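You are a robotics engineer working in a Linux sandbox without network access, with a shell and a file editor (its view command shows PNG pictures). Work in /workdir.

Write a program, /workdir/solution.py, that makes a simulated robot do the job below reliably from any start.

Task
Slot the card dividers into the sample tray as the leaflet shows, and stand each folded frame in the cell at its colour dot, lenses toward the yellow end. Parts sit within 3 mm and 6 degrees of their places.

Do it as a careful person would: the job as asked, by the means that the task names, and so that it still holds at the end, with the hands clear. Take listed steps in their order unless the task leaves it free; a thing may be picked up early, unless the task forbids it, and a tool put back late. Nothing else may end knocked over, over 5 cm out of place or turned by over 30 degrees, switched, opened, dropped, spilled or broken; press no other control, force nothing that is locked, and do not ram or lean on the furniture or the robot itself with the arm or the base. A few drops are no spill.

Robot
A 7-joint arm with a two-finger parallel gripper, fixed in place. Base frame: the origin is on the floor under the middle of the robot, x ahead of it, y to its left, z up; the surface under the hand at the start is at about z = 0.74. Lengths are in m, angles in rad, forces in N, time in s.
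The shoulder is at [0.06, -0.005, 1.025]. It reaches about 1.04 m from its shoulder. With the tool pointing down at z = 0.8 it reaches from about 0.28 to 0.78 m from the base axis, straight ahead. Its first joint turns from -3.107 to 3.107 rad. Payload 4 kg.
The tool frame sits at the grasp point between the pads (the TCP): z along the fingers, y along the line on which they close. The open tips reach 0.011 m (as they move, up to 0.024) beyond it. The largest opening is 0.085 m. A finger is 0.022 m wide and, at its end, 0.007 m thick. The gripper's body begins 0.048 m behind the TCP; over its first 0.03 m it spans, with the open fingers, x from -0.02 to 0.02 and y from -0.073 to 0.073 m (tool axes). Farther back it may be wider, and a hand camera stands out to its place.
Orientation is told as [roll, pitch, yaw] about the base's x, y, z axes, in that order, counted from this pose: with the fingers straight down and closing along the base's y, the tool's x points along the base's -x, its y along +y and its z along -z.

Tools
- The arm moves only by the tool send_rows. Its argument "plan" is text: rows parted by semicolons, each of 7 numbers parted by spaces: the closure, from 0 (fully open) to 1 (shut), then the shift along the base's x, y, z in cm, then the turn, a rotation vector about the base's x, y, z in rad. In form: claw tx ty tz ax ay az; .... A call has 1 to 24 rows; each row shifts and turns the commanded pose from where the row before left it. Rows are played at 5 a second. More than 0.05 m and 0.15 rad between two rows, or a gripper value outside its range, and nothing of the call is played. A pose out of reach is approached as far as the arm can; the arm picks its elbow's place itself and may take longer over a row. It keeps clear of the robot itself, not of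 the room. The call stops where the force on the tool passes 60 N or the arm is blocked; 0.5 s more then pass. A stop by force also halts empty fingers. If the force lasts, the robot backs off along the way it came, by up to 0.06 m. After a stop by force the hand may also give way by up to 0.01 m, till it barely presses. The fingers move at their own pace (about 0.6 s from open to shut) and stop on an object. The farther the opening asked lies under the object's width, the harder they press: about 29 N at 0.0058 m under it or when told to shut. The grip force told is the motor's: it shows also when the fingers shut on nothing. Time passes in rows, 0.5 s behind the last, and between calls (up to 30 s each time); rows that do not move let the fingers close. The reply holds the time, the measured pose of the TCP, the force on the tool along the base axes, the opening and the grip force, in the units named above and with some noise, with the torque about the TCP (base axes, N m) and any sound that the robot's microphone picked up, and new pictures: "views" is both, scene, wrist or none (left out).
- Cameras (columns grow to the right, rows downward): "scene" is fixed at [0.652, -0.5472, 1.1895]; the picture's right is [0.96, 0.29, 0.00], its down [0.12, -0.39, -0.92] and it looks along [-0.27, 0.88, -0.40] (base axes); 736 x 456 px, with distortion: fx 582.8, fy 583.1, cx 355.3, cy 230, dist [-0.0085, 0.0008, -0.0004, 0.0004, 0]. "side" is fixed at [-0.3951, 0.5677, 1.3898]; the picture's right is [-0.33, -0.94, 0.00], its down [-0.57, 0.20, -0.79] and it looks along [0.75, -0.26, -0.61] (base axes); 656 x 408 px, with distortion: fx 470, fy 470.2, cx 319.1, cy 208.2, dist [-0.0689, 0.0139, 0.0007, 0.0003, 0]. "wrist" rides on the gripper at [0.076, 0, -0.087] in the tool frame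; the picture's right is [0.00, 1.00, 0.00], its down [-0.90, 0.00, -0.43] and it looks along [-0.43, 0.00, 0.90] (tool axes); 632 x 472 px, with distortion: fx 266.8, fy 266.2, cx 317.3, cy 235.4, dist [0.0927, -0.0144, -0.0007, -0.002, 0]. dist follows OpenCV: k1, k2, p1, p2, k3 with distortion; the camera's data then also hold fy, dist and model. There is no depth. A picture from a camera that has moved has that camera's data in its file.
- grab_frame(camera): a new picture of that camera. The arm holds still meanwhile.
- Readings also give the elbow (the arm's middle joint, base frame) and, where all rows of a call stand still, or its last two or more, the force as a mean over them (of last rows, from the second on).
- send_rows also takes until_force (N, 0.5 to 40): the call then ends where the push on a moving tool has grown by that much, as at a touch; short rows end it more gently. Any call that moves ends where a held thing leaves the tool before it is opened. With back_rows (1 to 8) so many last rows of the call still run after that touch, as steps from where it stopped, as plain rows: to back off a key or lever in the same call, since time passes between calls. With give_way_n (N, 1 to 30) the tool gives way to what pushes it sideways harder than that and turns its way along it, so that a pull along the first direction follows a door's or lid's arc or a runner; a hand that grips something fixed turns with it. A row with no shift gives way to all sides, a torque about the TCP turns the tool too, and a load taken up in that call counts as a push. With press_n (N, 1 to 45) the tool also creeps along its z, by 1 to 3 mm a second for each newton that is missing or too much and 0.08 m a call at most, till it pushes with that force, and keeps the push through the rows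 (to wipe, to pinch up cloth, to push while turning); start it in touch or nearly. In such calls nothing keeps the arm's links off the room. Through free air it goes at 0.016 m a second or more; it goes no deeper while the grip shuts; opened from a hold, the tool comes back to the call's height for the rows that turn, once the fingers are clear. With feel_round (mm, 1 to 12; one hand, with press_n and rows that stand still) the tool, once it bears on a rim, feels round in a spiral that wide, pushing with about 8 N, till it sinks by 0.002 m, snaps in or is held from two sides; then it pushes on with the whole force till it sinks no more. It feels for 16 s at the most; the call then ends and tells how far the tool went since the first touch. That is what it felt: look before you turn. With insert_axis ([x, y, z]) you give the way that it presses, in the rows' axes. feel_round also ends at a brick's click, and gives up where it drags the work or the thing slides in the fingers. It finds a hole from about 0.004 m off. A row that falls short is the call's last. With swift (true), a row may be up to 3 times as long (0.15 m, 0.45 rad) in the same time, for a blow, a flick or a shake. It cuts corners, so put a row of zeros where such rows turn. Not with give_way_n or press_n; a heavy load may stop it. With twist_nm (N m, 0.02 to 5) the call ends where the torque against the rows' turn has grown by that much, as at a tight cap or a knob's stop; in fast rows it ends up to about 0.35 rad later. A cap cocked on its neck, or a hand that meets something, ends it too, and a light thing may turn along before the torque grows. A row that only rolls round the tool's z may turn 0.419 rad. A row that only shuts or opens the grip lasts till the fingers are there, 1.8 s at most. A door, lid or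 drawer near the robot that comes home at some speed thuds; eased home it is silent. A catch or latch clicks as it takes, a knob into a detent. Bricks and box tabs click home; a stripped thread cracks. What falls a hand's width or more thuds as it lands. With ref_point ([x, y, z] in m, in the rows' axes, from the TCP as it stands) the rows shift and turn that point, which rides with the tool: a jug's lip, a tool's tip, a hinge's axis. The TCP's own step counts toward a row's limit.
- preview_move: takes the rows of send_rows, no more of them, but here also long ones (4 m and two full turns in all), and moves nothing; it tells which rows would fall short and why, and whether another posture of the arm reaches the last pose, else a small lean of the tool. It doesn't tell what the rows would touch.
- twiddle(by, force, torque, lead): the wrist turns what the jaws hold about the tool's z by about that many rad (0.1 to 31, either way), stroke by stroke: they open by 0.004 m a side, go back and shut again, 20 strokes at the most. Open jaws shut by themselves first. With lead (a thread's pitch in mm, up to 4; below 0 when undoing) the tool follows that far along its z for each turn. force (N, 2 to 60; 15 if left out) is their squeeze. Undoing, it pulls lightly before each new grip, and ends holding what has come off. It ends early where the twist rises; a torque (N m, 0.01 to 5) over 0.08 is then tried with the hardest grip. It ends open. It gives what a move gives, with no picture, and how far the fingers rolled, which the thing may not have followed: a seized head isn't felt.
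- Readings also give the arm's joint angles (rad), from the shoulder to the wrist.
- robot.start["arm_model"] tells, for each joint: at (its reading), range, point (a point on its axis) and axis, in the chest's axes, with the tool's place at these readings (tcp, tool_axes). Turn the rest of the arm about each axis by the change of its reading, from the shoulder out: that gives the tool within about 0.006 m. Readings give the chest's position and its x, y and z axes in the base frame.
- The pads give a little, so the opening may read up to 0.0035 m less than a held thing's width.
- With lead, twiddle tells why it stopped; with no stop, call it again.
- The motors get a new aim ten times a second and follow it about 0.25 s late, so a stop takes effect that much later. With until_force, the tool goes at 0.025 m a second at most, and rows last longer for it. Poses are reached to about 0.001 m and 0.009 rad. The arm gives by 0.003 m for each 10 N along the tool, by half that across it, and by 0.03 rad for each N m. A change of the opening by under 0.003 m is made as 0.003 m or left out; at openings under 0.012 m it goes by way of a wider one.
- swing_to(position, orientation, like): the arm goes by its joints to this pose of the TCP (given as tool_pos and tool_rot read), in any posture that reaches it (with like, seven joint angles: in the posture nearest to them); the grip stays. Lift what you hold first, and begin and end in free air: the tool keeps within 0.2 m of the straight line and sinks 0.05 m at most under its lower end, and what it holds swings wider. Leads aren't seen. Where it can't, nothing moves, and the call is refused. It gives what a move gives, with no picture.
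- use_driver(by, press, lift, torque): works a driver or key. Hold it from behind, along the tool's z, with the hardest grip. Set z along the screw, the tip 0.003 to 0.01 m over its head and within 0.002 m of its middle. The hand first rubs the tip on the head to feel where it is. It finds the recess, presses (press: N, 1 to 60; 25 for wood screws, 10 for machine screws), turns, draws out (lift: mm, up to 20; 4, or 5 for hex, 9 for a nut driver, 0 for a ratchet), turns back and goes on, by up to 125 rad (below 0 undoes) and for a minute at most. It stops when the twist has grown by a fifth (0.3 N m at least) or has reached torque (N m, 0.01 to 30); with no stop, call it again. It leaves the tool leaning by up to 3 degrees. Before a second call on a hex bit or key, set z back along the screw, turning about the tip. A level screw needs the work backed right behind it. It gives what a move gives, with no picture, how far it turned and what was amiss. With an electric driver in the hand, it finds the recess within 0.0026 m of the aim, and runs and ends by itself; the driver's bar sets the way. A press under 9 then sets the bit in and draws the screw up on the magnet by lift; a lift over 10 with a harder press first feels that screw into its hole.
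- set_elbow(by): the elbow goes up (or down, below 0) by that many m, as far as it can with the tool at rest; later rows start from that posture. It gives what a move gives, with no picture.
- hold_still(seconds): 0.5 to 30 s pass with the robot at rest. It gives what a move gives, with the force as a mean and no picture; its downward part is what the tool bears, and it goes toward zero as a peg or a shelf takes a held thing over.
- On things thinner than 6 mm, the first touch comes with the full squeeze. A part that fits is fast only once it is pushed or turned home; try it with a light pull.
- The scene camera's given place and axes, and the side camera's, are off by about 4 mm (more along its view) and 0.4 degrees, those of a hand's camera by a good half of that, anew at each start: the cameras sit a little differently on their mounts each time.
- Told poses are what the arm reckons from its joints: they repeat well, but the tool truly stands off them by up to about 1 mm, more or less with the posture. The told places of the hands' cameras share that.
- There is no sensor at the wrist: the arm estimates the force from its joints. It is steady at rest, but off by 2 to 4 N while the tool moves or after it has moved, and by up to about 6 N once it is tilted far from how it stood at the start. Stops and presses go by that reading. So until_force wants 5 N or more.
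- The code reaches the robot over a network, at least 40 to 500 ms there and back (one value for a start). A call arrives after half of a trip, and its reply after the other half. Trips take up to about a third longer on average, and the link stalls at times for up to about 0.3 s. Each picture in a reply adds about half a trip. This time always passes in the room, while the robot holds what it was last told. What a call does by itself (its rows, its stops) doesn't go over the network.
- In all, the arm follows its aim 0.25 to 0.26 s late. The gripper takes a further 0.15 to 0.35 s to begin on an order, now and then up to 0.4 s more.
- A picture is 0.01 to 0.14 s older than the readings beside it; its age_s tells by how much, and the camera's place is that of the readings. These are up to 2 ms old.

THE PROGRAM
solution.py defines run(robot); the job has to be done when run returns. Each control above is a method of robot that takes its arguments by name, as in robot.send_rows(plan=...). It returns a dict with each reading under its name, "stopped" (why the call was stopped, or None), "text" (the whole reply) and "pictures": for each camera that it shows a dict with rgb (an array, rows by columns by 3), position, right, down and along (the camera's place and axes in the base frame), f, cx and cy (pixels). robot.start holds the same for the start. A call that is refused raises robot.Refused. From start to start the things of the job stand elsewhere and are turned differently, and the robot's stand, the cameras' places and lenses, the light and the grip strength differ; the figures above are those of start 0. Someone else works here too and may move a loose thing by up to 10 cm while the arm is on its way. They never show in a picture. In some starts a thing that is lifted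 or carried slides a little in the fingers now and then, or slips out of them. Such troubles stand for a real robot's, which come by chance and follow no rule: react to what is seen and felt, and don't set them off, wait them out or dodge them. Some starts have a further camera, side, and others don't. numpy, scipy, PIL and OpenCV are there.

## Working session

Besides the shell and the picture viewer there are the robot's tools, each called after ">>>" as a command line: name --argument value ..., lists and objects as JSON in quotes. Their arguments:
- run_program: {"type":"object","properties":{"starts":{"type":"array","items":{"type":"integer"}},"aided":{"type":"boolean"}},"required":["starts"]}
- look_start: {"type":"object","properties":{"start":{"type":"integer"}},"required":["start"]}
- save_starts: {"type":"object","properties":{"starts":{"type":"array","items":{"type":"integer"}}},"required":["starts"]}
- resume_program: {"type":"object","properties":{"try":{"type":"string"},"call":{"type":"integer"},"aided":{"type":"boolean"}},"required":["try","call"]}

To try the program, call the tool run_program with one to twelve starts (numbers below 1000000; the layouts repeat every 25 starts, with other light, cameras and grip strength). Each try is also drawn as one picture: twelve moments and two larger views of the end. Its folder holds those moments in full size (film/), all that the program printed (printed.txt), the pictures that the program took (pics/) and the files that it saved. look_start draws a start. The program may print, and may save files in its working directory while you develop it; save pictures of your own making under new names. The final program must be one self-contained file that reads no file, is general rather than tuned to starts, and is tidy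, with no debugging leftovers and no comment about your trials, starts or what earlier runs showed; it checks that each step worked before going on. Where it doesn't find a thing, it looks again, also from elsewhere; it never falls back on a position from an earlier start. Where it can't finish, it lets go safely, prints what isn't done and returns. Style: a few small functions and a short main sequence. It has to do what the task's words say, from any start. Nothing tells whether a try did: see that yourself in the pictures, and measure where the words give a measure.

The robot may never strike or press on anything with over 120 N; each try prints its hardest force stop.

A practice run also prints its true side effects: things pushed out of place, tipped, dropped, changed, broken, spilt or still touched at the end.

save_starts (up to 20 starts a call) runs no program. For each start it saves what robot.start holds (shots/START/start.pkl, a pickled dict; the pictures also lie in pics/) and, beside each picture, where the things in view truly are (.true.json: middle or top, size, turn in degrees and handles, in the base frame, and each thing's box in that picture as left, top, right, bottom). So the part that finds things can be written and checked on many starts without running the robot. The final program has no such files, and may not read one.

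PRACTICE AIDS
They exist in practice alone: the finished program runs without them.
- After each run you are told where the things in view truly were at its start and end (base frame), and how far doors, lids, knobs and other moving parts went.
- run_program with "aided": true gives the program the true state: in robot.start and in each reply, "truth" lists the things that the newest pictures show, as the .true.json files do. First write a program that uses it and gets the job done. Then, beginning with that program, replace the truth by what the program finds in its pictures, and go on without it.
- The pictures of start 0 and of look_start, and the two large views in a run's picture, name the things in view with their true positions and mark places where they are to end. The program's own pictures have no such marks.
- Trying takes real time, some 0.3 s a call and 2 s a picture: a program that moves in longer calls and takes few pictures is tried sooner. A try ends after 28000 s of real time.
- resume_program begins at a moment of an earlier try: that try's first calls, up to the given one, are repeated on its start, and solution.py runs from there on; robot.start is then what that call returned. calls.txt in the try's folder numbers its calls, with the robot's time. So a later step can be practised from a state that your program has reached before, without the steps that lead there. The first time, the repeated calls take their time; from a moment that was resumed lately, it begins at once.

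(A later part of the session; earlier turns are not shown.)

```bash
cd /workdir && cat src/a_geometry.py src/b_shapes.py src/c_fit.py
```

```text
"""Slots the card dividers into the sample tray and stands each frame in the cell at its dot.

Things are found by fitting shape models to the wrist camera's pictures. Poses are 4 x 4
matrices in the base frame. The "hand" frame is the tool frame with z up: the fingers close
along its y, and the camera sits on its -x side.
"""
from collections import namedtuple
from contextlib import suppress
from itertools import compress, product

import cv2
import numpy as np
from numpy.linalg import inv, norm
from scipy.optimize import linear_sum_assignment
from scipy.spatial import cKDTree
from scipy.spatial.transform import Rotation

MM = 0.001
TABLE = 0.74


class Trouble(Exception):
    """A step did not work."""


# ---------------------------------------------------------------- poses

def pose(x=0.0, y=0.0, z=0.0, yaw=0.0, pitch=0.0, roll=0.0):
    T = np.eye(4)
    T[:3, :3] = Rotation.from_euler("xyz", [roll, pitch, yaw]).as_matrix()
    T[:3, 3] = x, y, z
    return T


def step_pose(step):
    """The pose for a shift and a rotation vector."""
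    T = np.eye(4)
    T[:3, :3] = Rotation.from_rotvec(step[3:]).as_matrix()
    T[:3, 3] = step[:3]
    return T


def pose_step(T):
    return np.r_[T[:3, 3], Rotation.from_matrix(T[:3, :3]).as_rotvec()]


def apply(T, points):
    return points @ T[:3, :3].T + T[:3, 3]


def unit(v):
    return v / (norm(v, axis=-1, keepdims=True) + 1e-12)


def wrap(angle):
    return (angle + np.pi) % (2 * np.pi) - np.pi


def yaw_of(T):
    return np.arctan2(T[1, 0], T[0, 0])


def raised(T, by):
    return pose(z=by) @ T


def slid(T, to):
    """A pose shifted and turned over the bench to meet another; it keeps its height and its tilt."""
    return pose(*to[:2, 3], T[2, 3], yaw_of(to @ inv(T))) @ pose(*-T[:3, 3]) @ T


def upright(T):
    return T[2, 2] > 0.65


FLIPS = pose(), pose(yaw=np.pi)
CROSSWISE = np.pi / 2, -np.pi / 2
MOUNT = pose(-0.0757, 0, 0.0864, pitch=-0.4454) @ pose(yaw=np.pi / 2, roll=np.pi)


# ---------------------------------------------------------------- shapes (sizes in mm)

BENCH = (70, 145, 105)
PAINT = {  # colour of the top and of the sides
    "wall": ((95, 90, 85), (35, 32, 30)), "yellow": ((250, 210, 85), (170, 120, 25)),
    "felt": ((215, 205, 190),) * 2, "label": ((245, 240, 230),) * 2,
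    "card": ((215, 160, 85), (115, 75, 28)), "holder": ((140, 133, 130), (55, 60, 58)),
    "tin": ((215, 115, 55), (150, 70, 25)), "lens": ((88, 92, 80),) * 2, "finger": ((35, 35, 33),) * 2}
FRAME_COLOURS = {"black": (35, 40, 38), "red": (150, 35, 30), "brown": (115, 65, 35),
                 "blue": (35, 55, 130), "pink": (215, 140, 150), "green": (35, 85, 50)}
DOT_COLOURS = {"black": (95, 90, 88), "red": (225, 95, 85), "brown": (155, 110, 85),
               "blue": (110, 135, 200), "pink": (245, 180, 195), "green": (115, 180, 115)}
PITCH = 49.7 * MM       # from cell to cell
RAIL = 74.3 * MM        # from the tray's middle to a long divider
FLOOR = 4 * MM          # of the tray, and of the holders' slots
CARD_HEIGHT, HOLDER_TOP = 28 * MM, 13 * MM
LONG_SLOTS, SHORT_SLOTS = np.array([19, -19]) * MM, np.array([72, 36, 0, -36, -72]) * MM    # in the holders
TIP = 24.2 * MM         # of nearly shut fingers, below the TCP


def contrast(colours, step, lightness):
    """How far colours go along a step in colour, with that much weight on lightness."""
    weight = step - (1 - lightness) * step.mean(-1, keepdims=True)
    return (colours * weight).sum(-1) / ((step * weight).sum(-1) + 1e-9)


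def box(x0, x1, y0, y1, z0, z1, paint):
    return np.array([x0, y0, z0]) * MM, np.array([x1, y1, z1]) * MM, paint


def box_edges(boxes, spacing):
    """Points along the edges of boxes, and the edges' directions."""
    points, directions = [], []
    for low, high, _ in boxes:
        for axis in np.flatnonzero(high - low > 1.5 * MM):
            n = int((high - low)[axis] / spacing) + 1
            for corner in ((0, 0), (0, 1), (1, 0), (1, 1)):
                share = np.insert(np.tile(np.array(corner, float), (n, 1)), axis, (np.arange(n) + 0.5) / n, 1)
                points.append(low + share * (high - low))
                directions.append(np.tile(np.eye(3)[axis], (n, 1)))
    return np.vstack(points), np.vstack(directions)


class Solid:
    """A thing made of painted boxes, with round dots on it."""
    lightness = 0.15    # counts little on its edges, as shadows lie beside them

    def __init__(self, boxes, dots=(), spacing=4 * MM):
        self.boxes, self.dots = boxes, np.reshape(dots, (-1, 3))
        self.points, self.directions = box_edges(boxes, spacing)

    def outline(self, view, T, scene):
        """Edge points in sight (own frame), the way across each (base frame) and the step in colour."""
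        rays = apply(T, self.points) - view.eye
        across = unit(np.cross(rays, self.directions @ T[:3, :3].T))
        probes = [cast(view, unit(rays) + across * px / view.focal, [(self, T), *scene])
                  for px in (-2, -0.3, 0.3, 2)]
        (_, far_a), (depth_a, a), (depth_b, b), (_, far_b) = probes
        keep = (abs(np.minimum(depth_a, depth_b) - norm(rays, axis=1)) < 2 * MM) & (norm(b - a, axis=1) > 70)
        keep &= (abs(contrast(np.array([far_a - a, far_b - b]), b - a, self.lightness)) < 0.4).all(0)
        ring = np.array([[np.cos(t), np.sin(t), 0] for t in np.arange(12) * np.pi / 6])
        rims = (self.dots[:, None] + 6 * MM * ring).reshape(-1, 3)
        outward = np.tile(ring, (len(self.dots), 1)) @ T[:3, :3].T
        sight = apply(T, rims) - view.eye
        clear = cast(view, unit(sight), scene)[0] > norm(sight, axis=1)
        tangent = np.cross(T[:3, 2], outward)
        return (np.vstack([self.points[keep], rims[clear]]),
                np.vstack([across[keep], unit(np.cross(tangent, -sight))[clear]]),
                np.vstack([(b - a)[keep], np.full((clear.sum(), 3), 90.0)]))


class Card(Solid):
    """A divider: its x runs along it, and its z from its foot to its top edge."""

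    def __init__(self, half, notches):
        super().__init__([box(-half, half, -1, 1, 0, 28, "card")], spacing=2 * MM)
        self.half, self.notches = half * MM, np.array(notches)


class Wire:
    """A spectacle frame, made of tubes. Its x runs along it, and its lenses face -y."""
    boxes = ()

    def __init__(self, colour, lightness, lines):
        self.colour, self.lightness = np.array(colour, float), lightness
        self.points = np.vstack([(p[1:] + p[:-1]) / 2 for p, _ in lines])
        self.directions = np.vstack([unit(p[1:] - p[:-1]) for p, _ in lines])
        self.radii = np.vstack([np.tile(r, (len(p) - 1, 1)) for p, r in lines])

    def outline(self, view, T, scene):
        sight = apply(inv(T), view.eye) - self.points
        across = np.cross(sight, self.directions)
        slanted = np.tile(norm(across, axis=1) > 0.2 * norm(sight, axis=1), 2)
        across = unit(across)
        half = norm(across * self.radii, axis=1, keepdims=True)
        points = np.vstack([self.points + half * across, self.points - half * across])
        outward = np.vstack([across, -across]) @ T[:3, :3].T
        rays = apply(T, points) - view.eye
        beside = unit(rays) + outward * 2 / view.focal
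        depth, behind = cast(view, beside, [(LENSES, T), *scene])
        keep = slanted & (depth > norm(rays, axis=1) - 4 * MM) & ~self.covers(view, T, beside)
        step = behind - self.colour
        step -= step.mean(1, keepdims=True) * (behind == PAINT["lens"][0]).all(1, keepdims=True)    # by hue alone
        keep &= norm(step, axis=1) > 30
        return points[keep], outward[keep], step[keep]

    def covers(self, view, T, rays):
        """Which of the rays from the camera meet a tube."""
        rays, centres = unit(rays @ T[:3, :3]), self.points - apply(inv(T), view.eye)
        miss = centres[None] - (rays @ centres.T)[..., None] * rays[:, None]
        return (norm(miss / self.radii, axis=2) < 1).any(1)


def tube(corners, radii):
    """A line of even short steps through the corners, with the tube's radii along x, y and z."""
    corners = np.array(corners, float)
    along = np.r_[0, np.cumsum(norm(np.diff(corners, axis=0), axis=1))]
    at = np.linspace(0, along[-1], int(along[-1] / 2) + 2)
    return np.stack([np.interp(at, along, c) for c in corners.T], 1) * MM, np.array(radii) * MM


def frame_lines():
    lines = [tube([(-8, -4.5, 30.4), (0, -5.5, 30.4), (8, -4.5, 30.4)], (1.7, 2.4, 1.7))]
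    rim = [(34.6 + sx * (14.3 + 0.9 * sz) + 11.6 * np.cos(t), 21.3 + sz * 7.5 + 11.6 * np.sin(t))
           for k, (sx, sz) in enumerate(((1, 1), (-1, 1), (-1, -1), (1, -1)))
           for t in (k + np.linspace(0, 1, 5)) * np.pi / 2]
    for side, fold in ((1, np.radians(8)), (-1, 0)):
        temple = [(side * (67.5 - s * np.cos(fold)), 5.5 + s * np.sin(fold), z)
                  for s, z in ((0, 32.1), (84, 32), (100, 24.8), (122, 3.7))]
        lines += [tube([(side * x, -3.9 - x / 36 + x * x / 670, z) for x, z in rim + rim[:1]], (2.1, 2.4, 2.1)),
                  tube(temple, (2.3, 1.45, 2.3)),
                  tube([(side * 60, -0.1, 32), (side * 66.4, 0.9, 32)], (2, 2.2, 2.5)),
                  tube([(side * 66.4, 0, 32), (side * 66.4, 6, 32)], (2, 2, 2.5))]
    return lines


def tip_depth(opening):
    """How far the fingertips lie below the TCP."""
    return np.sqrt((57.5 * MM) ** 2 - (opening / 2 - 5.5 * MM) ** 2) - 33 * MM


def pads(opening):
    """The two finger pads in the hand frame."""
    half, tip = opening / MM / 2, tip_depth(opening) / MM
    return Solid([box(-11, 11, y, y + 7, -tip, 37 - tip, "finger") for y in (half, -half - 7)], spacing=1.5 * MM)


TRAY = Solid([box(-148, 148, -85, 85, 0, 4, "felt"), box(-159.6, -147.7, -102.8, 89.2, 0, 20, "yellow"),
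              box(148, 152, -103, 89, 0, 20, "wall"), box(-148, 148, 85, 89, 0, 20, "wall"),
              box(-148, 148, -103, -85, 0, 20, "wall"), box(-143.8, 143.8, -101.6, -86.2, 20, 20.1, "label")],
             [((i - 2.5) * PITCH, -93.9 * MM, 20.1 * MM) for i in range(6)])
GUIDES = Solid([box(x, x + 8, y, y + 11, 4, 20, "wall") for x in (-148, 140) for y in (-80, 69)])   # in the tray
LENSES = Solid([box(x - 24, x + 24, -2.6, -2.4, 4.3, 38.3, "lens") for x in (-34.6, 34.6)])
FOOTPRINT = Solid([box(-65, 65, -25, 25, 0, 5, "lens")])     # of a fallen frame
BULK = Solid([box(-68, 68, -8, 20, 0, 43, "lens")])          # of a frame
LONG_CARD = Card(147, [(n * PITCH, 0, 21 * MM) for n in range(-2, 3)])
SHORT_CARD = Card(84, [(x, 0, 7 * MM) for x in (-RAIL, RAIL)])
LONG_HOLDER = Solid([box(-158, 158, -30, 30, 0, 13, "holder")])
SHORT_HOLDER = Solid([box(-95, 95, -85, 85, 0, 13, "holder")])
TIN = Solid([box(-26, 26, -26, 26, 0, 18, "tin")])
FRAMES = {name: Wire(colour, {"green": 1.0, "pink": 0.0}.get(name, 0.15), frame_lines())
          for name, colour in FRAME_COLOURS.items()}
SHAPES = {"tray": TRAY, "long holder": LONG_HOLDER, "short holder": SHORT_HOLDER, "tin": TIN, **FRAMES}

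CENTRE = pose(z=CARD_HEIGHT / 2)        # of a card
FOOT_UP = pose(z=CARD_HEIGHT, roll=np.pi)
MIDDLE = pose(0, 5 * MM, 32 * MM)       # between a frame's bridge and its outer temple
STANDING = pose()
FACE_DOWN = pose(0, 21.3 * MM, 6.6 * MM, roll=np.pi / 2)
TOPPLED = pose(0, -27 * MM) @ FACE_DOWN     # from where it stood


def on_holder(T, holder):
    return (abs(inv(holder) @ T)[:2, 3] < SHORT_HOLDER.boxes[0][1][:2]).all()

# ---------------------------------------------------------------- pictures and model fitting

class View:
    """A picture with its camera; for the wrist camera also the hand's pose and opening."""

    def __init__(self, picture, mount=None, opening=None):
        self.lens = {k: picture[k] for k in ("f", "cx", "cy")}
        self.lens.update(fy=picture.get("fy", picture["f"]), dist=picture.get("dist", np.zeros(5)))
        self.focal, self.opening = picture["f"], opening
        self.rgb = cv2.GaussianBlur(picture["rgb"].astype(np.float32), (0, 0), 0.7)
        self.camera = np.eye(4)
        axes = np.array([picture["right"], picture["down"], picture["along"]]).T
        self.camera[:3, :3], self.camera[:3, 3] = Rotation.from_matrix(axes).as_matrix(), picture["position"]
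        if mount is not None:
            self.hand = self.camera @ inv(MOUNT)
            self.camera = self.hand @ mount

    @property
    def eye(self):
        return self.camera[:3, 3]

    def pixels(self, points):
        """Where points, given in the camera's frame, show in the picture."""
        depth = np.maximum(points[..., 2], MM)
        x, y = points[..., 0] / depth, points[..., 1] / depth
        k1, k2, p1, p2, k3 = self.lens["dist"]
        r = x * x + y * y
        gain = 1 + r * (k1 + r * (k2 + r * k3))
        u = self.focal * (x * gain + 2 * p1 * x * y + p2 * (r + 2 * x * x)) + self.lens["cx"]
        v = self.lens["fy"] * (y * gain + p1 * (r + 2 * y * y) + 2 * p2 * x * y) + self.lens["cy"]
        return np.where((r < 2.6)[..., None], np.stack([u, v], -1), -1000.0)

    def project(self, points):
        return self.pixels(apply(inv(self.camera), points))

    def shows(self, uv, margin=3):
        """Which pixels lie inside the picture and clear of the gripper."""
        height, width = self.rgb.shape[:2]
        inside = ((uv > margin) & (uv < np.array([width, height]) - 1 - margin)).all(-1)
        if self.opening is None:
            return inside
        low, high, _ = pads(self.opening).boxes[0]
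        corners = np.array([[low[0], 0, low[2]], [low[0], high[1], low[2]], [high[0], low[1], low[2]]])
        (middle, top), (outer, _), (inner, _) = self.project(apply(self.hand, corners))
        aside, down = abs(uv[..., 0] - middle), uv[..., 1] - top + margin
        between = (aside < inner - middle - margin + 0.15 * np.maximum(down - 45, 0)) & (down < 158)
        return inside & (between | (down < 0.42 * np.maximum(0, aside - (outer - middle) - 10)))


def sample(image, uv):
    uv = uv.astype(np.float32)
    return cv2.remap(image, uv[..., 0], uv[..., 1], cv2.INTER_LINEAR, borderMode=cv2.BORDER_REPLICATE)


def cast(view, rays, scene):
    """How far each ray from the camera goes in a scene of (shape, pose), and the colour it meets."""
    depth, colour = np.full(len(rays), np.inf), np.tile(np.array(BENCH, float), (len(rays), 1))
    for shape, T in scene:
        origin, slope = apply(inv(T), view.eye), 1 / (rays @ T[:3, :3] + 1e-12)
        for low, high, paint in shape.boxes:
            a, b = (low - origin) * slope, (high - origin) * slope
            near = np.minimum(a, b)
            entry = near.max(1)
            hit = (entry < np.maximum(a, b).min(1)) & (entry > 0) & (entry < depth)
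            depth[hit] = entry[hit]
            colour[hit] = np.array(PAINT[paint])[(abs(T[2, near[hit].argmax(1)]) < 0.7).astype(int)]
    return depth, colour


Edges = namedtuple("Edges", "points pixels normals found crosswise")


def find_edges(view, shape, T, scene, reach):
    """Looks for each of the shape's edge points within reach pixels, straight across its edge."""
    points, across, step = shape.outline(view, T, scene)
    world = apply(T, points)
    uv = view.project(world)
    keep = view.shows(uv, 5)
    points, across, step, world, uv = points[keep], across[keep], step[keep], world[keep], uv[keep]
    crosswise = abs(across @ T[:3, 0]) > abs(across @ T[:3, 1])
    if not keep.any():
        return Edges(points, uv, uv, crosswise, crosswise)
    tangent = unit(view.project(world + 1e-4 * unit(np.cross(across, world - view.eye))) - uv)
    normal = tangent[:, ::-1] * [1, -1]
    normal *= np.sign(((view.project(world + 1e-4 * across) - uv) * normal).sum(1, keepdims=True))
    offsets = np.arange(-reach - 1.25, reach + 1.3, 0.25)
    line = uv[:, None] + offsets[:, None] * normal[:, None]
    profile = sum(sample(view.rgb, line + k * tangent[:, None]) for k in (-1, 0, 1)) / 3
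    profile = contrast(profile, step[:, None], shape.lightness)
    slope, offsets = profile[:, 6:] - profile[:, :-6], offsets[3:-3]
    peaks = (slope[:, 2:-2] >= slope[:, 1:-3]) & (slope[:, 2:-2] > slope[:, 3:-1]) & (slope[:, 2:-2] > 0.06)
    merit = peaks * np.minimum(slope[:, 2:-2], 0.4) / (1 + (offsets[2:-2] / reach) ** 2)
    rows, top = np.arange(len(uv)), merit.argmax(1) + 2
    before, at, after = (slope[rows, top + k] for k in (-2, 0, 2))
    offset = offsets[top] + np.clip(0.25 * (before - after) / np.minimum(before - 2 * at + after, -1e-6), -0.5, 0.5)
    return Edges(points, uv + offset[:, None] * normal, normal, peaks.any(1), crosswise)


def misfit(view, in_camera, edges):
    return ((view.pixels(apply(in_camera, edges.points)) - edges.pixels) * edges.normals).sum(1) * edges.found


def settle(residuals, x, spread, scale):
    """Robust least squares on the residuals (px), with x held near zero within its spread."""
    for _ in range(3):
        r = residuals(x)
        J = np.stack([(residuals(x + 1e-6 * e) - r) / 1e-6 for e in np.eye(len(x))], 1)
        weighted = J.T / (1 + (r / scale) ** 2)
        x = x - np.linalg.solve(weighted @ J + np.diag(spread ** -2.0), weighted @ r + x / spread ** 2)
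    return x


Fit = namedtuple("Fit", "pose share ends count")
ON_BENCH = np.array([20, 20, 0.5, 2, 2, 200]) * MM     # how far a guess may be off, in its own axes
LYING = np.array([20, 1, 20, 10, 200, 10]) * MM
DROPPED = np.array([40, 40, 10, 1200, 120, 300]) * MM
FAR_FLUNG = np.array([110, 110, 10, 1200, 120, 900]) * MM
TUMBLED = np.array([5, 5, 5, 200, 50, 50]) * MM
LYING_ANYWHERE = np.array([55, 1, 55, 10, 2000, 10]) * MM


def leeway(T):
    return ON_BENCH if upright(T) else LYING


def fit(views, shape, T, scene=(), spread=ON_BENCH, reaches=(12, 8, 5, 3, 2)):
    """Refines a pose; tells the share of expected edge points that are there, also of those across its x."""
    def residuals(d):
        return np.concatenate([misfit(view, inv(view.camera) @ T @ step_pose(d), edges) for view, edges in seen])

    x = np.zeros(6)
    for reach in reaches:
        seen = [(view, find_edges(view, shape, T @ step_pose(x), scene, reach)) for view in views]
        x = settle(residuals, x, spread, reach / 4)
    there = np.concatenate([edges.found for _, edges in seen]) & (abs(residuals(x)) < 1)
    ends = there[np.concatenate([edges.crosswise for _, edges in seen])]
    return Fit(T @ step_pose(x), there.sum() / max(len(there), 1), (ends.sum() + 1) / (len(ends) + 1), there.sum())


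def best(fits):
    return max(fits, key=lambda found: found.share)


def calibrate(views, tray):
    """The camera's true mount and the tray's pose, from pictures of the tray taken with the hand turned."""
    x, spread = np.zeros(12), np.array([3, 3, 3, 5, 5, 5, 10, 10, 1, 3, 3, 100]) * MM
    for reach in (10, 6, 4, 2, 2):
        for view in views:
            view.camera = view.hand @ MOUNT @ step_pose(x[:6])
        seen = [(view, find_edges(view, TRAY, tray @ step_pose(x[6:]), (), reach)) for view in views]
        x = settle(lambda d: np.concatenate(
            [misfit(view, inv(view.hand @ MOUNT @ step_pose(d[:6])) @ tray @ step_pose(d[6:]), edges)
             for view, edges in seen]), x, spread, reach / 4)
    return MOUNT @ step_pose(x[:6]), tray @ step_pose(x[6:])


def hue_space(rgb):
    """Lightness and two colour ratios, in which the paints lie about evenly apart."""
    r, g, b = np.moveaxis(np.log(np.asarray(rgb, np.float32) + 12), -1, 0)
    return np.stack([0.2 * (r + g + b), r - g, 0.8 * (b - g)], -1)


def ridges(view, colour, scale):
    """Where thin lines of a colour show, from blurred to sharp; scale is in pixels to the metre."""
    around = cv2.medianBlur(np.uint8(view.rgb), 2 * int(20 * MM * scale) + 1)
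    seen, step = (hue_space(rgb) - hue_space(around) for rgb in (view.rgb, colour))
    along = (seen * step).sum(2) / ((step * step).sum(2) + 0.05)
    like = np.float32(np.clip(2 * along, 0, 1) * np.exp(-5 * norm(seen - along[..., None] * step, axis=2) ** 2))
    return [cv2.GaussianBlur(like, (0, 0), blur) - cv2.GaussianBlur(like, (0, 0), 3 * blur)
            for blur in np.array([2, 1.3, 0.8]) * MM * scale]


def likely_poses(maps, points, weights, T, spread, count):
    """Poses round T at which weighted points meet high values in the views' maps, each the best of many lots."""
    lots = np.random.default_rng(0)
    for _ in range(8):
        steps = np.zeros((1, 6))
        for stage, size in enumerate((1, 0.3, 0.12)):
            steps, score = lots.choice(steps, count) + size * spread * lots.normal(size=(count, 6)), 0
            moved = apply(T, points @ Rotation.from_euler("xyz", steps[:, 3:]).inv().as_matrix() + steps[:, None, :3])
            for view, blurred in maps.items():
                uv = view.project(moved)
                shown = view.shows(uv)
                score += (sample(blurred[stage], uv) * shown * weights).sum(1) / (shown.sum(1) + 15)
            steps = steps[np.argsort(-score)[:15]]
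        yield T @ pose(*steps[0, :3], *steps[0, :2:-1])


def fit_frame(view, frame, T, scene, spread, count=1000):
    """Fits a frame; as its tubes look much alike, it is sought all round a pose unless it fits well there."""
    near = fit([view], frame, T, scene, spread)
    if near.share > 0.8:
        return near
    maps = {view: ridges(view, frame.colour, view.focal / norm(T[:3, 3] - view.eye))}
    guesses = likely_poses(maps, apply(inv(MIDDLE), frame.points[::3]), 1, T @ MIDDLE, spread, count)
    far = best(fit([view], frame, guess @ inv(MIDDLE), scene, spread, (8, 5, 3, 2)) for guess in guesses)
    return far if far.share > near.share + 0.03 else near


def card_map(view, scene):
    """1 where a pixel has a card's colour, else -1, and in between on the scene's things of about that colour."""
    _, red, blue = hue_space(view.rgb).transpose(2, 0, 1)
    tan = np.where((red > 0.12) & (red < 0.55) & (blue < -0.22) & (blue < -0.8 * red), 1, -1).astype(np.float32)
    for shape, T in scene:
        for part in (part for part in shape.boxes if part[2] in ("card", "yellow")):
            uv = view.project(apply(T, box_edges([part], 8 * MM)[0]))
            if (uv > -1000).any():
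                cv2.fillConvexPoly(tan, cv2.convexHull(np.int32(uv[uv[:, 0] > -1000])), -0.5)
    return [cv2.GaussianBlur(tan, (0, 0), blur) for blur in (8, 4, 1.5)]


def flattened(T):
    """The pose of a card; where that is about lying on its face, with its end edges level."""
    return T @ CENTRE @ pose(roll=np.arctan(T[2, 2] / T[2, 1])) @ inv(CENTRE) if abs(T[2, 2]) < 0.13 else T


def fit_loose_card(views, card, near, scene, spread):
    """Fits a card that lies anyhow near a pose, or under it; its notches tell its top edge from its foot."""
    def notched(T):
        spots = apply(T, card.notches + np.array([[[x, 0, 0]] for x in (-5, 0, 5)]) * MM)
        seen = [(sample(view.rgb, uv), view.shows(uv).all(0)) for view in views for uv in [view.project(spots)]]
        return sum((np.minimum(norm(a - b, axis=1), norm(c - b, axis=1)) * shown).sum() for (a, b, c), shown in seen)

    def merit(found):
        known = any(shape is card and norm(((P - found.pose) @ CENTRE)[:3, 3]) < 3 * MM for shape, P in scene)
        sunk = clearance(apply(found.pose, card.points), scene) < -4 * MM
        return found.share * (1 + found.ends) * min(found.count, 300) * (not known) * (0.7 if sunk else 1)

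    def likeliest(poses):
        return max((fit(views, card, T, scene, TUMBLED) for T in poses), key=merit)

    along = np.linspace(-1, 1, 15)
    face = [(x * (card.half - 4 * MM), 0, z * MM) for x in along for z in (-10, 0, 10)]
    round_it = [(x * card.half, 0, z * MM) for x in along for z in (-19, 19)]
    round_it += [(x * (card.half + out * MM), 0, z * MM) for x in (-1, 1) for out in (5, 15) for z in (-8, 8)]
    below = pose(*(near @ CENTRE)[:2, 3], TABLE + 0.015, yaw_of(near))
    guesses = likely_poses({view: card_map(view, scene) for view in views}, np.array(face + round_it),
                           np.repeat([1, -1], [len(face), len(round_it)]), below, spread, 3000)
    found = likeliest([near, *(guess @ inv(CENTRE) for guess in (below, *guesses))])
    found = likeliest(found.pose @ side @ pose(roll=k / 3) for side in (pose(), FOOT_UP) for k in range(-2, 3))
    found = likeliest(found.pose @ pose(x * MM) for x in (0, -9, 9, -18, 18))
    return found._replace(pose=flattened(max(found.pose, found.pose @ FOOT_UP, key=notched)))
```

```bash
cd /workdir && cat src/d_spot.py src/e_arm.py
```

```text
# ---------------------------------------------------------------- spotting things from afar

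CELL = 2.5 * MM
STENCIL = CELL * np.stack(np.meshgrid(*[np.arange(-80, 81)] * 2), -1)   # the grid round a thing


def cues(view):
    """For each kind of surface, how much each pixel looks like it."""
    def disc(radius):
        return cv2.getStructuringElement(cv2.MORPH_ELLIPSE, (2 * int(radius * scale) + 3,) * 2)

    scale = view.focal / (view.eye[2] - TABLE)
    around = cv2.medianBlur(np.uint8(view.rgb), len(disc(25 * MM)))
    _, red, blue = hue_space(view.rgb).transpose(2, 0, 1)
    other = np.uint8(red > -0.16)
    bulky = cv2.dilate(cv2.morphologyEx(other, cv2.MORPH_OPEN, disc(16 * MM)), disc(5 * MM))
    stark = np.clip(norm(view.rgb - around, axis=2) / norm(around + 1.0, axis=2) * 4.5 - 0.2, 0, 1)
    return {"green": 1 - other, "other": other, "yellow": other * np.clip(-5 * blue - 0.3, 0, 1),
            "grey": other * (red < 0.2) * (blue > -0.3), "thin": stark * (1 - bulky)}


class Plan:
    """The bench from above, put together from pictures."""

    def __init__(self, views):
        self.views, self.cues = views, [cues(view) for view in views]
        eyes = np.array([view.eye for view in views])
        margin = 0.85 * (eyes[:, 2].max() - TABLE)
        low, high = eyes.min(0) - margin, eyes.max(0) + margin
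        self.xy = np.stack(np.meshgrid(np.arange(low[0], high[0], CELL), np.arange(low[1], high[1], CELL)), -1)
        self.in_reach = abs(norm(self.xy - SHOULDER[:2], axis=2) - 0.58) < 0.32
        self.free = np.ones_like(self.in_reach)

    def layer(self, cue, z):
        """A cue as it lies at a height over the bench; pictures from straight above count most."""
        total, weights = 0, 0.003
        points = np.insert(self.xy, 2, TABLE + z, -1)
        for view, maps in zip(self.views, self.cues):
            uv = view.project(points)
            weight = view.shows(uv) * ((view.eye[2] - TABLE - z) / norm(points - view.eye, axis=2)) ** 6
            total, weights = total + weight * sample(np.float32(maps[cue]), uv), weights + weight
        return np.float32(self.free * total / weights)

    def beside(self, shape, T):
        """The places that lie clear of a thing."""
        own, points = apply(inv(T), np.insert(self.xy, 2, TABLE, -1))[..., :2], shape.points[:, :2]
        return ((own < points.min(0) - 5 * MM) | (own > points.max(0) + 5 * MM)).any(2)

    def matches(self, pattern, shape, count, least):
        """The poses at which a pattern of (cue, height, stencil) answers best, and with that score at least."""
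        stencils = np.float32(np.dstack([stencil for _, _, stencil in pattern]))
        half = int(norm(STENCIL[stencils.any(2)], axis=1).max() / CELL) + 1
        layers = np.pad(np.dstack([self.layer(cue, z) for cue, z, _ in pattern]), ((half,) * 2, (half,) * 2, (0, 0)))
        top, yaw = np.zeros(self.free.shape, np.float32), np.zeros(self.free.shape)
        for turn in range(0, 360, 4):
            matrix = cv2.getRotationMatrix2D((80, 80), -turn, 1) + [[0, 0, half - 80]] * 2
            score = cv2.matchTemplate(layers, cv2.warpAffine(stencils, matrix, (2 * half + 1,) * 2), cv2.TM_CCORR)
            yaw[score > top] = np.radians(turn)
            top = np.maximum(top, score * self.free * self.in_reach)
        for _ in range(count):
            at = np.unravel_index(top.argmax(), top.shape)
            if top[at] > least:
                T = pose(*self.xy[at], TABLE, yaw[at])
                yield T
                top *= self.beside(shape, T)

    def nearest(self, T):
        """The three pictures that show a place from nearest by."""
        return sorted(self.views, key=lambda v: norm(v.eye - T[:3, 3]) - v.shows(v.project(T[:3, 3])))[:3]


def patch(x0, x1, y0, y1):
    return ((STENCIL >= np.array([x0, y0]) * MM) & (STENCIL <= np.array([x1, y1]) * MM)).all(-1)


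def evenly(region):
    return region / region.sum()


def slab_pattern(x0, x1, y0, y1, z, cue="other"):
    """A rectangle that is not green, with green all round it."""
    ring = patch(x0 - 16, x1 + 16, y0 - 16, y1 + 16) & ~patch(x0 - 2, x1 + 2, y0 - 2, y1 + 2)
    rim = patch(x0, x1, y0, y1) & ~patch(x0 + 16, x1 - 16, y0 + 16, y1 - 16)
    return [(cue, z * MM, (evenly(patch(x0, x1, y0, y1)) + evenly(rim)) / 4), ("green", z * MM, evenly(ring) / 2)]


def wire_pattern(points):
    """Thin lines at the heights of a frame's tubes, with bare bench beside them."""
    pattern = []
    for z in np.percentile(points[:, 2], (8, 35, 65, 92)):
        gap = cKDTree(points[abs(points[:, 2] - z) < 3 * MM, :2]).query(STENCIL)[0]
        on, off = (np.exp(-(gap / width) ** 2) * (gap < 0.02) for width in (2.2 * MM, 10 * MM))
        pattern.append(("thin", z, (evenly(on) - 0.8 * evenly(off)) / 2))
    return pattern


def lens_pattern():
    """Two grey lenses that lie flat, with bare bench between them and round them."""
    lenses = patch(-55, -14, -13, 13) | patch(14, 55, -13, 13)
    ring = patch(-85, 85, -38, 38) & ~patch(-70, 70, -26, 26)
    return [("grey", 5 * MM, evenly(lenses) - 0.5 * evenly(ring) - 0.5 * evenly(patch(-3, 3, -15, 15)))]


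PATTERNS = {"tray": slab_pattern(-160, 152, -103, 89, 16) + [
                ("yellow", 20 * MM, 0.1 * (evenly(patch(-160, -148, -100, 86)) - evenly(patch(140, 152, -100, 86))))],
            "long holder": slab_pattern(-158, 158, -30, 30, 12), "short holder": slab_pattern(-95, 95, -85, 85, 12),
            "tin": slab_pattern(-26, 26, -26, 26, 12, "yellow")}


def colour_misfit(views, T):
    """How unlike each frame's colour the thing at a frame's pose is."""
    points = np.vstack([FRAMES["black"].points + [0, aside, 0] for aside in np.linspace(-3, 3, 5) * MM])
    pixels = [(view, view.project(apply(T, points))) for view in views]
    seen = np.vstack([hue_space(sample(view.rgb, uv[None])[0])[view.shows(uv)] for view, uv in pixels])
    plain = hue_space(BENCH) + [0.15, 0.2, 0.1]
    stark = norm(seen - plain, axis=1)
    colour = np.median(seen[stark >= np.percentile(stark, 72)], axis=0)
    return norm(colour - 0.75 * hue_space(list(FRAME_COLOURS.values())) - 0.25 * plain, axis=1)


def spot_frames(plan, scene):
    """The pose that fits best for each colour of frame that stands or lies on the bench."""
    poses, shares = {}, dict.fromkeys(FRAMES, 0.33)
    guesses = list(plan.matches(wire_pattern(FRAMES["black"].points), FRAMES["black"], 10, 0.25))
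    guesses += [T @ flip @ FACE_DOWN for T in plan.matches(lens_pattern(), FOOTPRINT, 8, 0.3) for flip in FLIPS]
    for T in guesses:
        views = plan.nearest(T)
        colour = list(FRAMES)[colour_misfit(views, T).argmin()]
        found = fit(views, FRAMES[colour], T, scene, leeway(T), (4, 3, 2))
        if found.share > shares[colour]:
            poses[colour], shares[colour] = slid(T, found.pose), found.share
    return poses


def spot(views):
    """The poses of the tray, the holders and the frames in pictures of the bench."""
    plan, poses = Plan(views), {}
    for name, pattern in PATTERNS.items():
        for T in plan.matches(pattern, SHAPES[name], 1, 0.78):
            poses[name] = slid(T, fit(plan.nearest(T), SHAPES[name], T, reaches=(5, 3, 2)).pose)
            plan.free &= plan.beside(SHAPES[name], T)
    return poses | spot_frames(plan, [(SHAPES[name], T) for name, T in poses.items()])


def read_dots(view, tray):
    """The colours of the tray's dots, from its yellow end on."""
    def colours(points):
        blot = np.array([[x, y, 0] for x in (-2, 0, 2) for y in (-2, 0, 2)]) * MM
        return np.median(sample(view.rgb, view.project(apply(tray, points[:, None] + blot))), axis=1)

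    if not view.shows(view.project(apply(tray, TRAY.dots)), 8).all():
        raise Trouble("the tray's dots did not all show")
    seen = colours(TRAY.dots) / colours(TRAY.dots - np.sign(TRAY.dots) * [15 * MM, 0, 0]) * PAINT["label"][0]
    unlike = norm(hue_space(seen)[:, None] - hue_space(list(DOT_COLOURS.values())), axis=2)
    return [list(DOT_COLOURS)[k] for k in linear_sum_assignment(unlike ** 2)[1]]


# ---------------------------------------------------------------- the arm

SHOULDER = np.array([0.06, 0.0, 1.025])
WRIST = np.array([0, 0, 0.3095])    # the wrist's centre in the hand frame
NEAREST, REACH = 0.28, 0.72         # from the shoulder to the wrist
STROKE = 85.1 * MM
CRUISE, SURVEY_HEIGHT = TABLE + 0.12, TABLE + 0.34
SAFE_RADIUS = 0.62                  # from the shoulder's axis; the leaflet stands beyond it
LEFTMOST = np.radians(90)           # the robot's mast comes near the elbow beyond this azimuth
ROUGH = np.array([1.2, 1.2, 1.2, 12, 12, 12]) * MM
FINE = np.array([0.7, 0.7, 1.2, 12, 12, 12]) * MM


def polar(T, near=0.0):
    """A hand pose as azimuth, radius, height, the wrist's turn (within half a turn of near), pitch and roll."""
    x, y, z = T[:3, 3] - [*SHOULDER[:2], 0]
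    roll, pitch, yaw = Rotation.from_matrix(T[:3, :3]).as_euler("xyz")
    wrist = apply(T, WRIST) - SHOULDER
    azimuth = np.arctan2(y, x)
    middle = near + wrap(np.arctan2(wrist[1], wrist[0]) - azimuth)
    return np.array([azimuth, np.hypot(x, y), z, middle + wrap(yaw - azimuth + np.pi - middle), pitch, roll])


def from_polar(azimuth, radius, z, turn, pitch=0.0, roll=0.0):
    x, y = SHOULDER[:2] + radius * np.array([np.cos(azimuth), np.sin(azimuth)])
    return pose(x, y, z, azimuth + turn - np.pi, pitch, roll)


def stretch(T):
    return norm(apply(T, WRIST) - SHOULDER)


def effort(T):
    """How awkward a hand pose is: too far or too near, or near the end of the wrist's turn."""
    return 100 * max(0, stretch(T) - REACH, NEAREST - stretch(T)) + (polar(T)[3] / np.pi) ** 6


def leaned(T, depth=0.0):
    """The hand pose, leaned outward about a point that deep under the TCP just far enough to be in reach."""
    pivot = apply(T, np.array([0, 0, -depth]))
    axis = unit(np.cross(pivot - SHOULDER, [0, 0, 1]))
    for angle in np.radians(range(45)):
        lean = pose(*pivot) @ step_pose(np.r_[0, 0, 0, axis * angle]) @ pose(*-pivot) @ T
        if stretch(lean) <= REACH:
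            break
    return lean


class Arm:
    """Moves the hand; keeps the commanded pose, the newest readings, and where it took and last held a thing."""

    def __init__(self, robot):
        self.robot, self.readings = robot, robot.start
        self.aim, self.claw, self.mount = self.hand, 0.0, MOUNT
        self.taken_at = self.held_at = None

    @property
    def hand(self):
        roll, pitch, yaw = self.readings["tool_rot"]
        return pose(*self.readings["tool_pos"], yaw, pitch, roll)

    @property
    def width(self):
        return self.readings["grip_width"]

    @property
    def stance(self):
        """The commanded pose in polar form; the last joint tells which way round the wrist has gone."""
        return polar(self.aim, np.clip(self.readings["joint angles"][6], -1, 1))

    def play(self, poses, **options):
        """Plays one row for each pose; tells whether the last one was reached."""
        for first in range(0, len(poses), 24):
            rows = []
            for T in poses[first:first + 24]:
                turn = Rotation.from_matrix(T[:3, :3] @ self.aim[:3, :3].T).as_rotvec()
                rows.append(" ".join(f"{v:.5f}" for v in (self.claw, *100 * (T - self.aim)[:3, 3], *turn)))
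                self.aim = T
            self.readings = self.robot.send_rows(plan="; ".join(rows), **options)
            short = self.readings["stopped"] or (abs(pose_step(inv(self.aim) @ self.hand)) > 8 * ROUGH).any()
            if short:
                self.aim = self.hand
            if self.taken_at is not None:
                self.held_at = self.hand
                if self.width < 1 * MM or "left the tool" in str(short):
                    self.taken_at = None
                    raise Trouble("it slipped out of the fingers")
            if short:
                return False
        return True

    def line(self, *stops, step=0.03, **options):
        """Moves straight from pose to pose."""
        poses = [self.aim]
        for T in stops:
            start, whole = poses[-1], pose_step(inv(poses[-1]) @ T)
            count = int(max(norm(whole[:3]) / step, norm(whole[3:]) / 0.12)) + 1
            poses += [start @ step_pose(whole * (k + 1) / count) for k in range(count)]
        return self.play(poses[1:], **options)

    def feel(self, *stops):
        """Moves gently from pose to pose, and stops at a touch."""
        return self.line(*stops, step=4 * MM, until_force=7)

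    def touch(self, T, early=2 * MM):
        """Moves gently to a pose where the fingers, or what they hold, may bear on something, at most that early."""
        if self.feel(pose(*4 * MM * unit((self.aim - T)[:3, 3])) @ T):
            self.line(T)
        elif norm((T - self.hand)[:3, 3]) < early:
            self.line(T, step=4 * MM, until_force=14)
        else:
            raise Trouble("something was in the way")

    def lift(self, by):
        self.line(leaned(raised(self.aim, by)))

    def arc(self, *stops):
        """Moves round the shoulder through poses in polar form, so the wrist turns the way that its joint allows."""
        poses, start = [], self.stance
        for end in map(np.array, stops):
            change = abs(end - start)
            length = norm([change[0] * max(start[1], end[1]), change[1], change[2]])
            count = int(max(length / 0.04, (change[0] + change[3:].sum()) / 0.14)) + 1
            poses += [from_polar(*p) for p in np.linspace(start, end, count + 1)[1:]]
            start = end
        if not self.play(poses):
            raise Trouble("the arm did not get there")

    def travel(self, T):
        """Goes to a pose over the things on the bench, and on the near side of the leaflet."""
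        start = self.stance
        end = polar(T, np.clip(start[3], -0.1, 0.1))
        z, radius, way = max(start[2], end[2]), min(start[1], end[1], SAFE_RADIUS), []
        if norm((T - self.aim)[:3, 3]) > 0.13 or norm((end - start)[3:]) > 0.6:
            way = [(p[0], radius, max(z, CRUISE), np.clip(p[3], -3, 3), 0, 0) for p in (start, end)]
            z = CRUISE
        up, down = (polar(leaned(raised(P, max(0, z - p[2]))), p[3]) for P, p in ((self.aim, start), (T, end)))
        self.arc(up, *way, down, polar(leaned(T), end[3]))

    def trim(self, T, tolerance=ROUGH):
        """Moves to a pose in free air, and takes out what the arm is off by."""
        self.line(T)
        for _ in range(6):
            off = pose_step(inv(T) @ self.hand)
            if (abs(off) > 8 * ROUGH).any():
                raise Trouble("the arm did not get there")
            if (abs(off) < tolerance).all():
                return
            self.line(self.aim @ step_pose(-0.7 * off))

    def unwind(self):
        """Swings by the joints, high over the bench, into the posture with the elbow up, if there is a way there."""
        self.lift(SURVEY_HEIGHT - self.aim[2, 3])
        azimuth = min(polar(self.hand)[0], LEFTMOST - 0.3)
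        T, posture = from_polar(azimuth, 0.5, SURVEY_HEIGHT, np.pi / 2), [azimuth, 0.5, 0, 1.3, 0, 1.3, np.pi / 2]
        with suppress(self.robot.Refused):
            self.readings = self.robot.swing_to(position=T[:3, 3].tolist(), orientation=[0, 0, yaw_of(T)], like=posture)
        self.aim = self.hand

    def open_to(self, width):
        self.claw, self.taken_at = 1 - width / STROKE, None
        self.play([self.aim])

    def grip(self, thinnest, thickest):
        """Shuts the fingers, and checks that what they hold is as thick as it should be."""
        before = self.width
        self.open_to(0)
        if not thinnest < self.width < thickest:
            self.open_to(before)
            raise Trouble("the fingers missed it")
        self.taken_at = self.held_at = self.aim

    def release(self, by=5 * MM):
        """Opens the fingers a little, and draws them out."""
        self.open_to(self.width + by)
        self.line(leaned(self.aim @ pose(z=0.045)))

    def back_off(self):
        """Puts a held thing back where it came from, takes the hand up, and rights an arm that has wound itself up."""
        with suppress(Trouble):
            if self.taken_at is not None:
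                self.travel(raised(self.taken_at, 0.05))
                self.feel(self.taken_at)
                self.release()
        self.lift(max(0.02, CRUISE - self.aim[2, 3]))
        joints = self.readings["joint angles"]
        if self.taken_at is None and (joints[5] < 0 or abs(joints[2]) > 1.4 or abs(joints[6]) > 3):
            with suppress(Trouble):
                self.travel(from_polar(self.stance[0], 0.5, SURVEY_HEIGHT, np.clip(self.stance[3], -2, 2)))
            self.unwind()

    def look(self):
        return View(self.robot.grab_frame(camera="wrist")["pictures"]["wrist"], self.mount, self.width)
```

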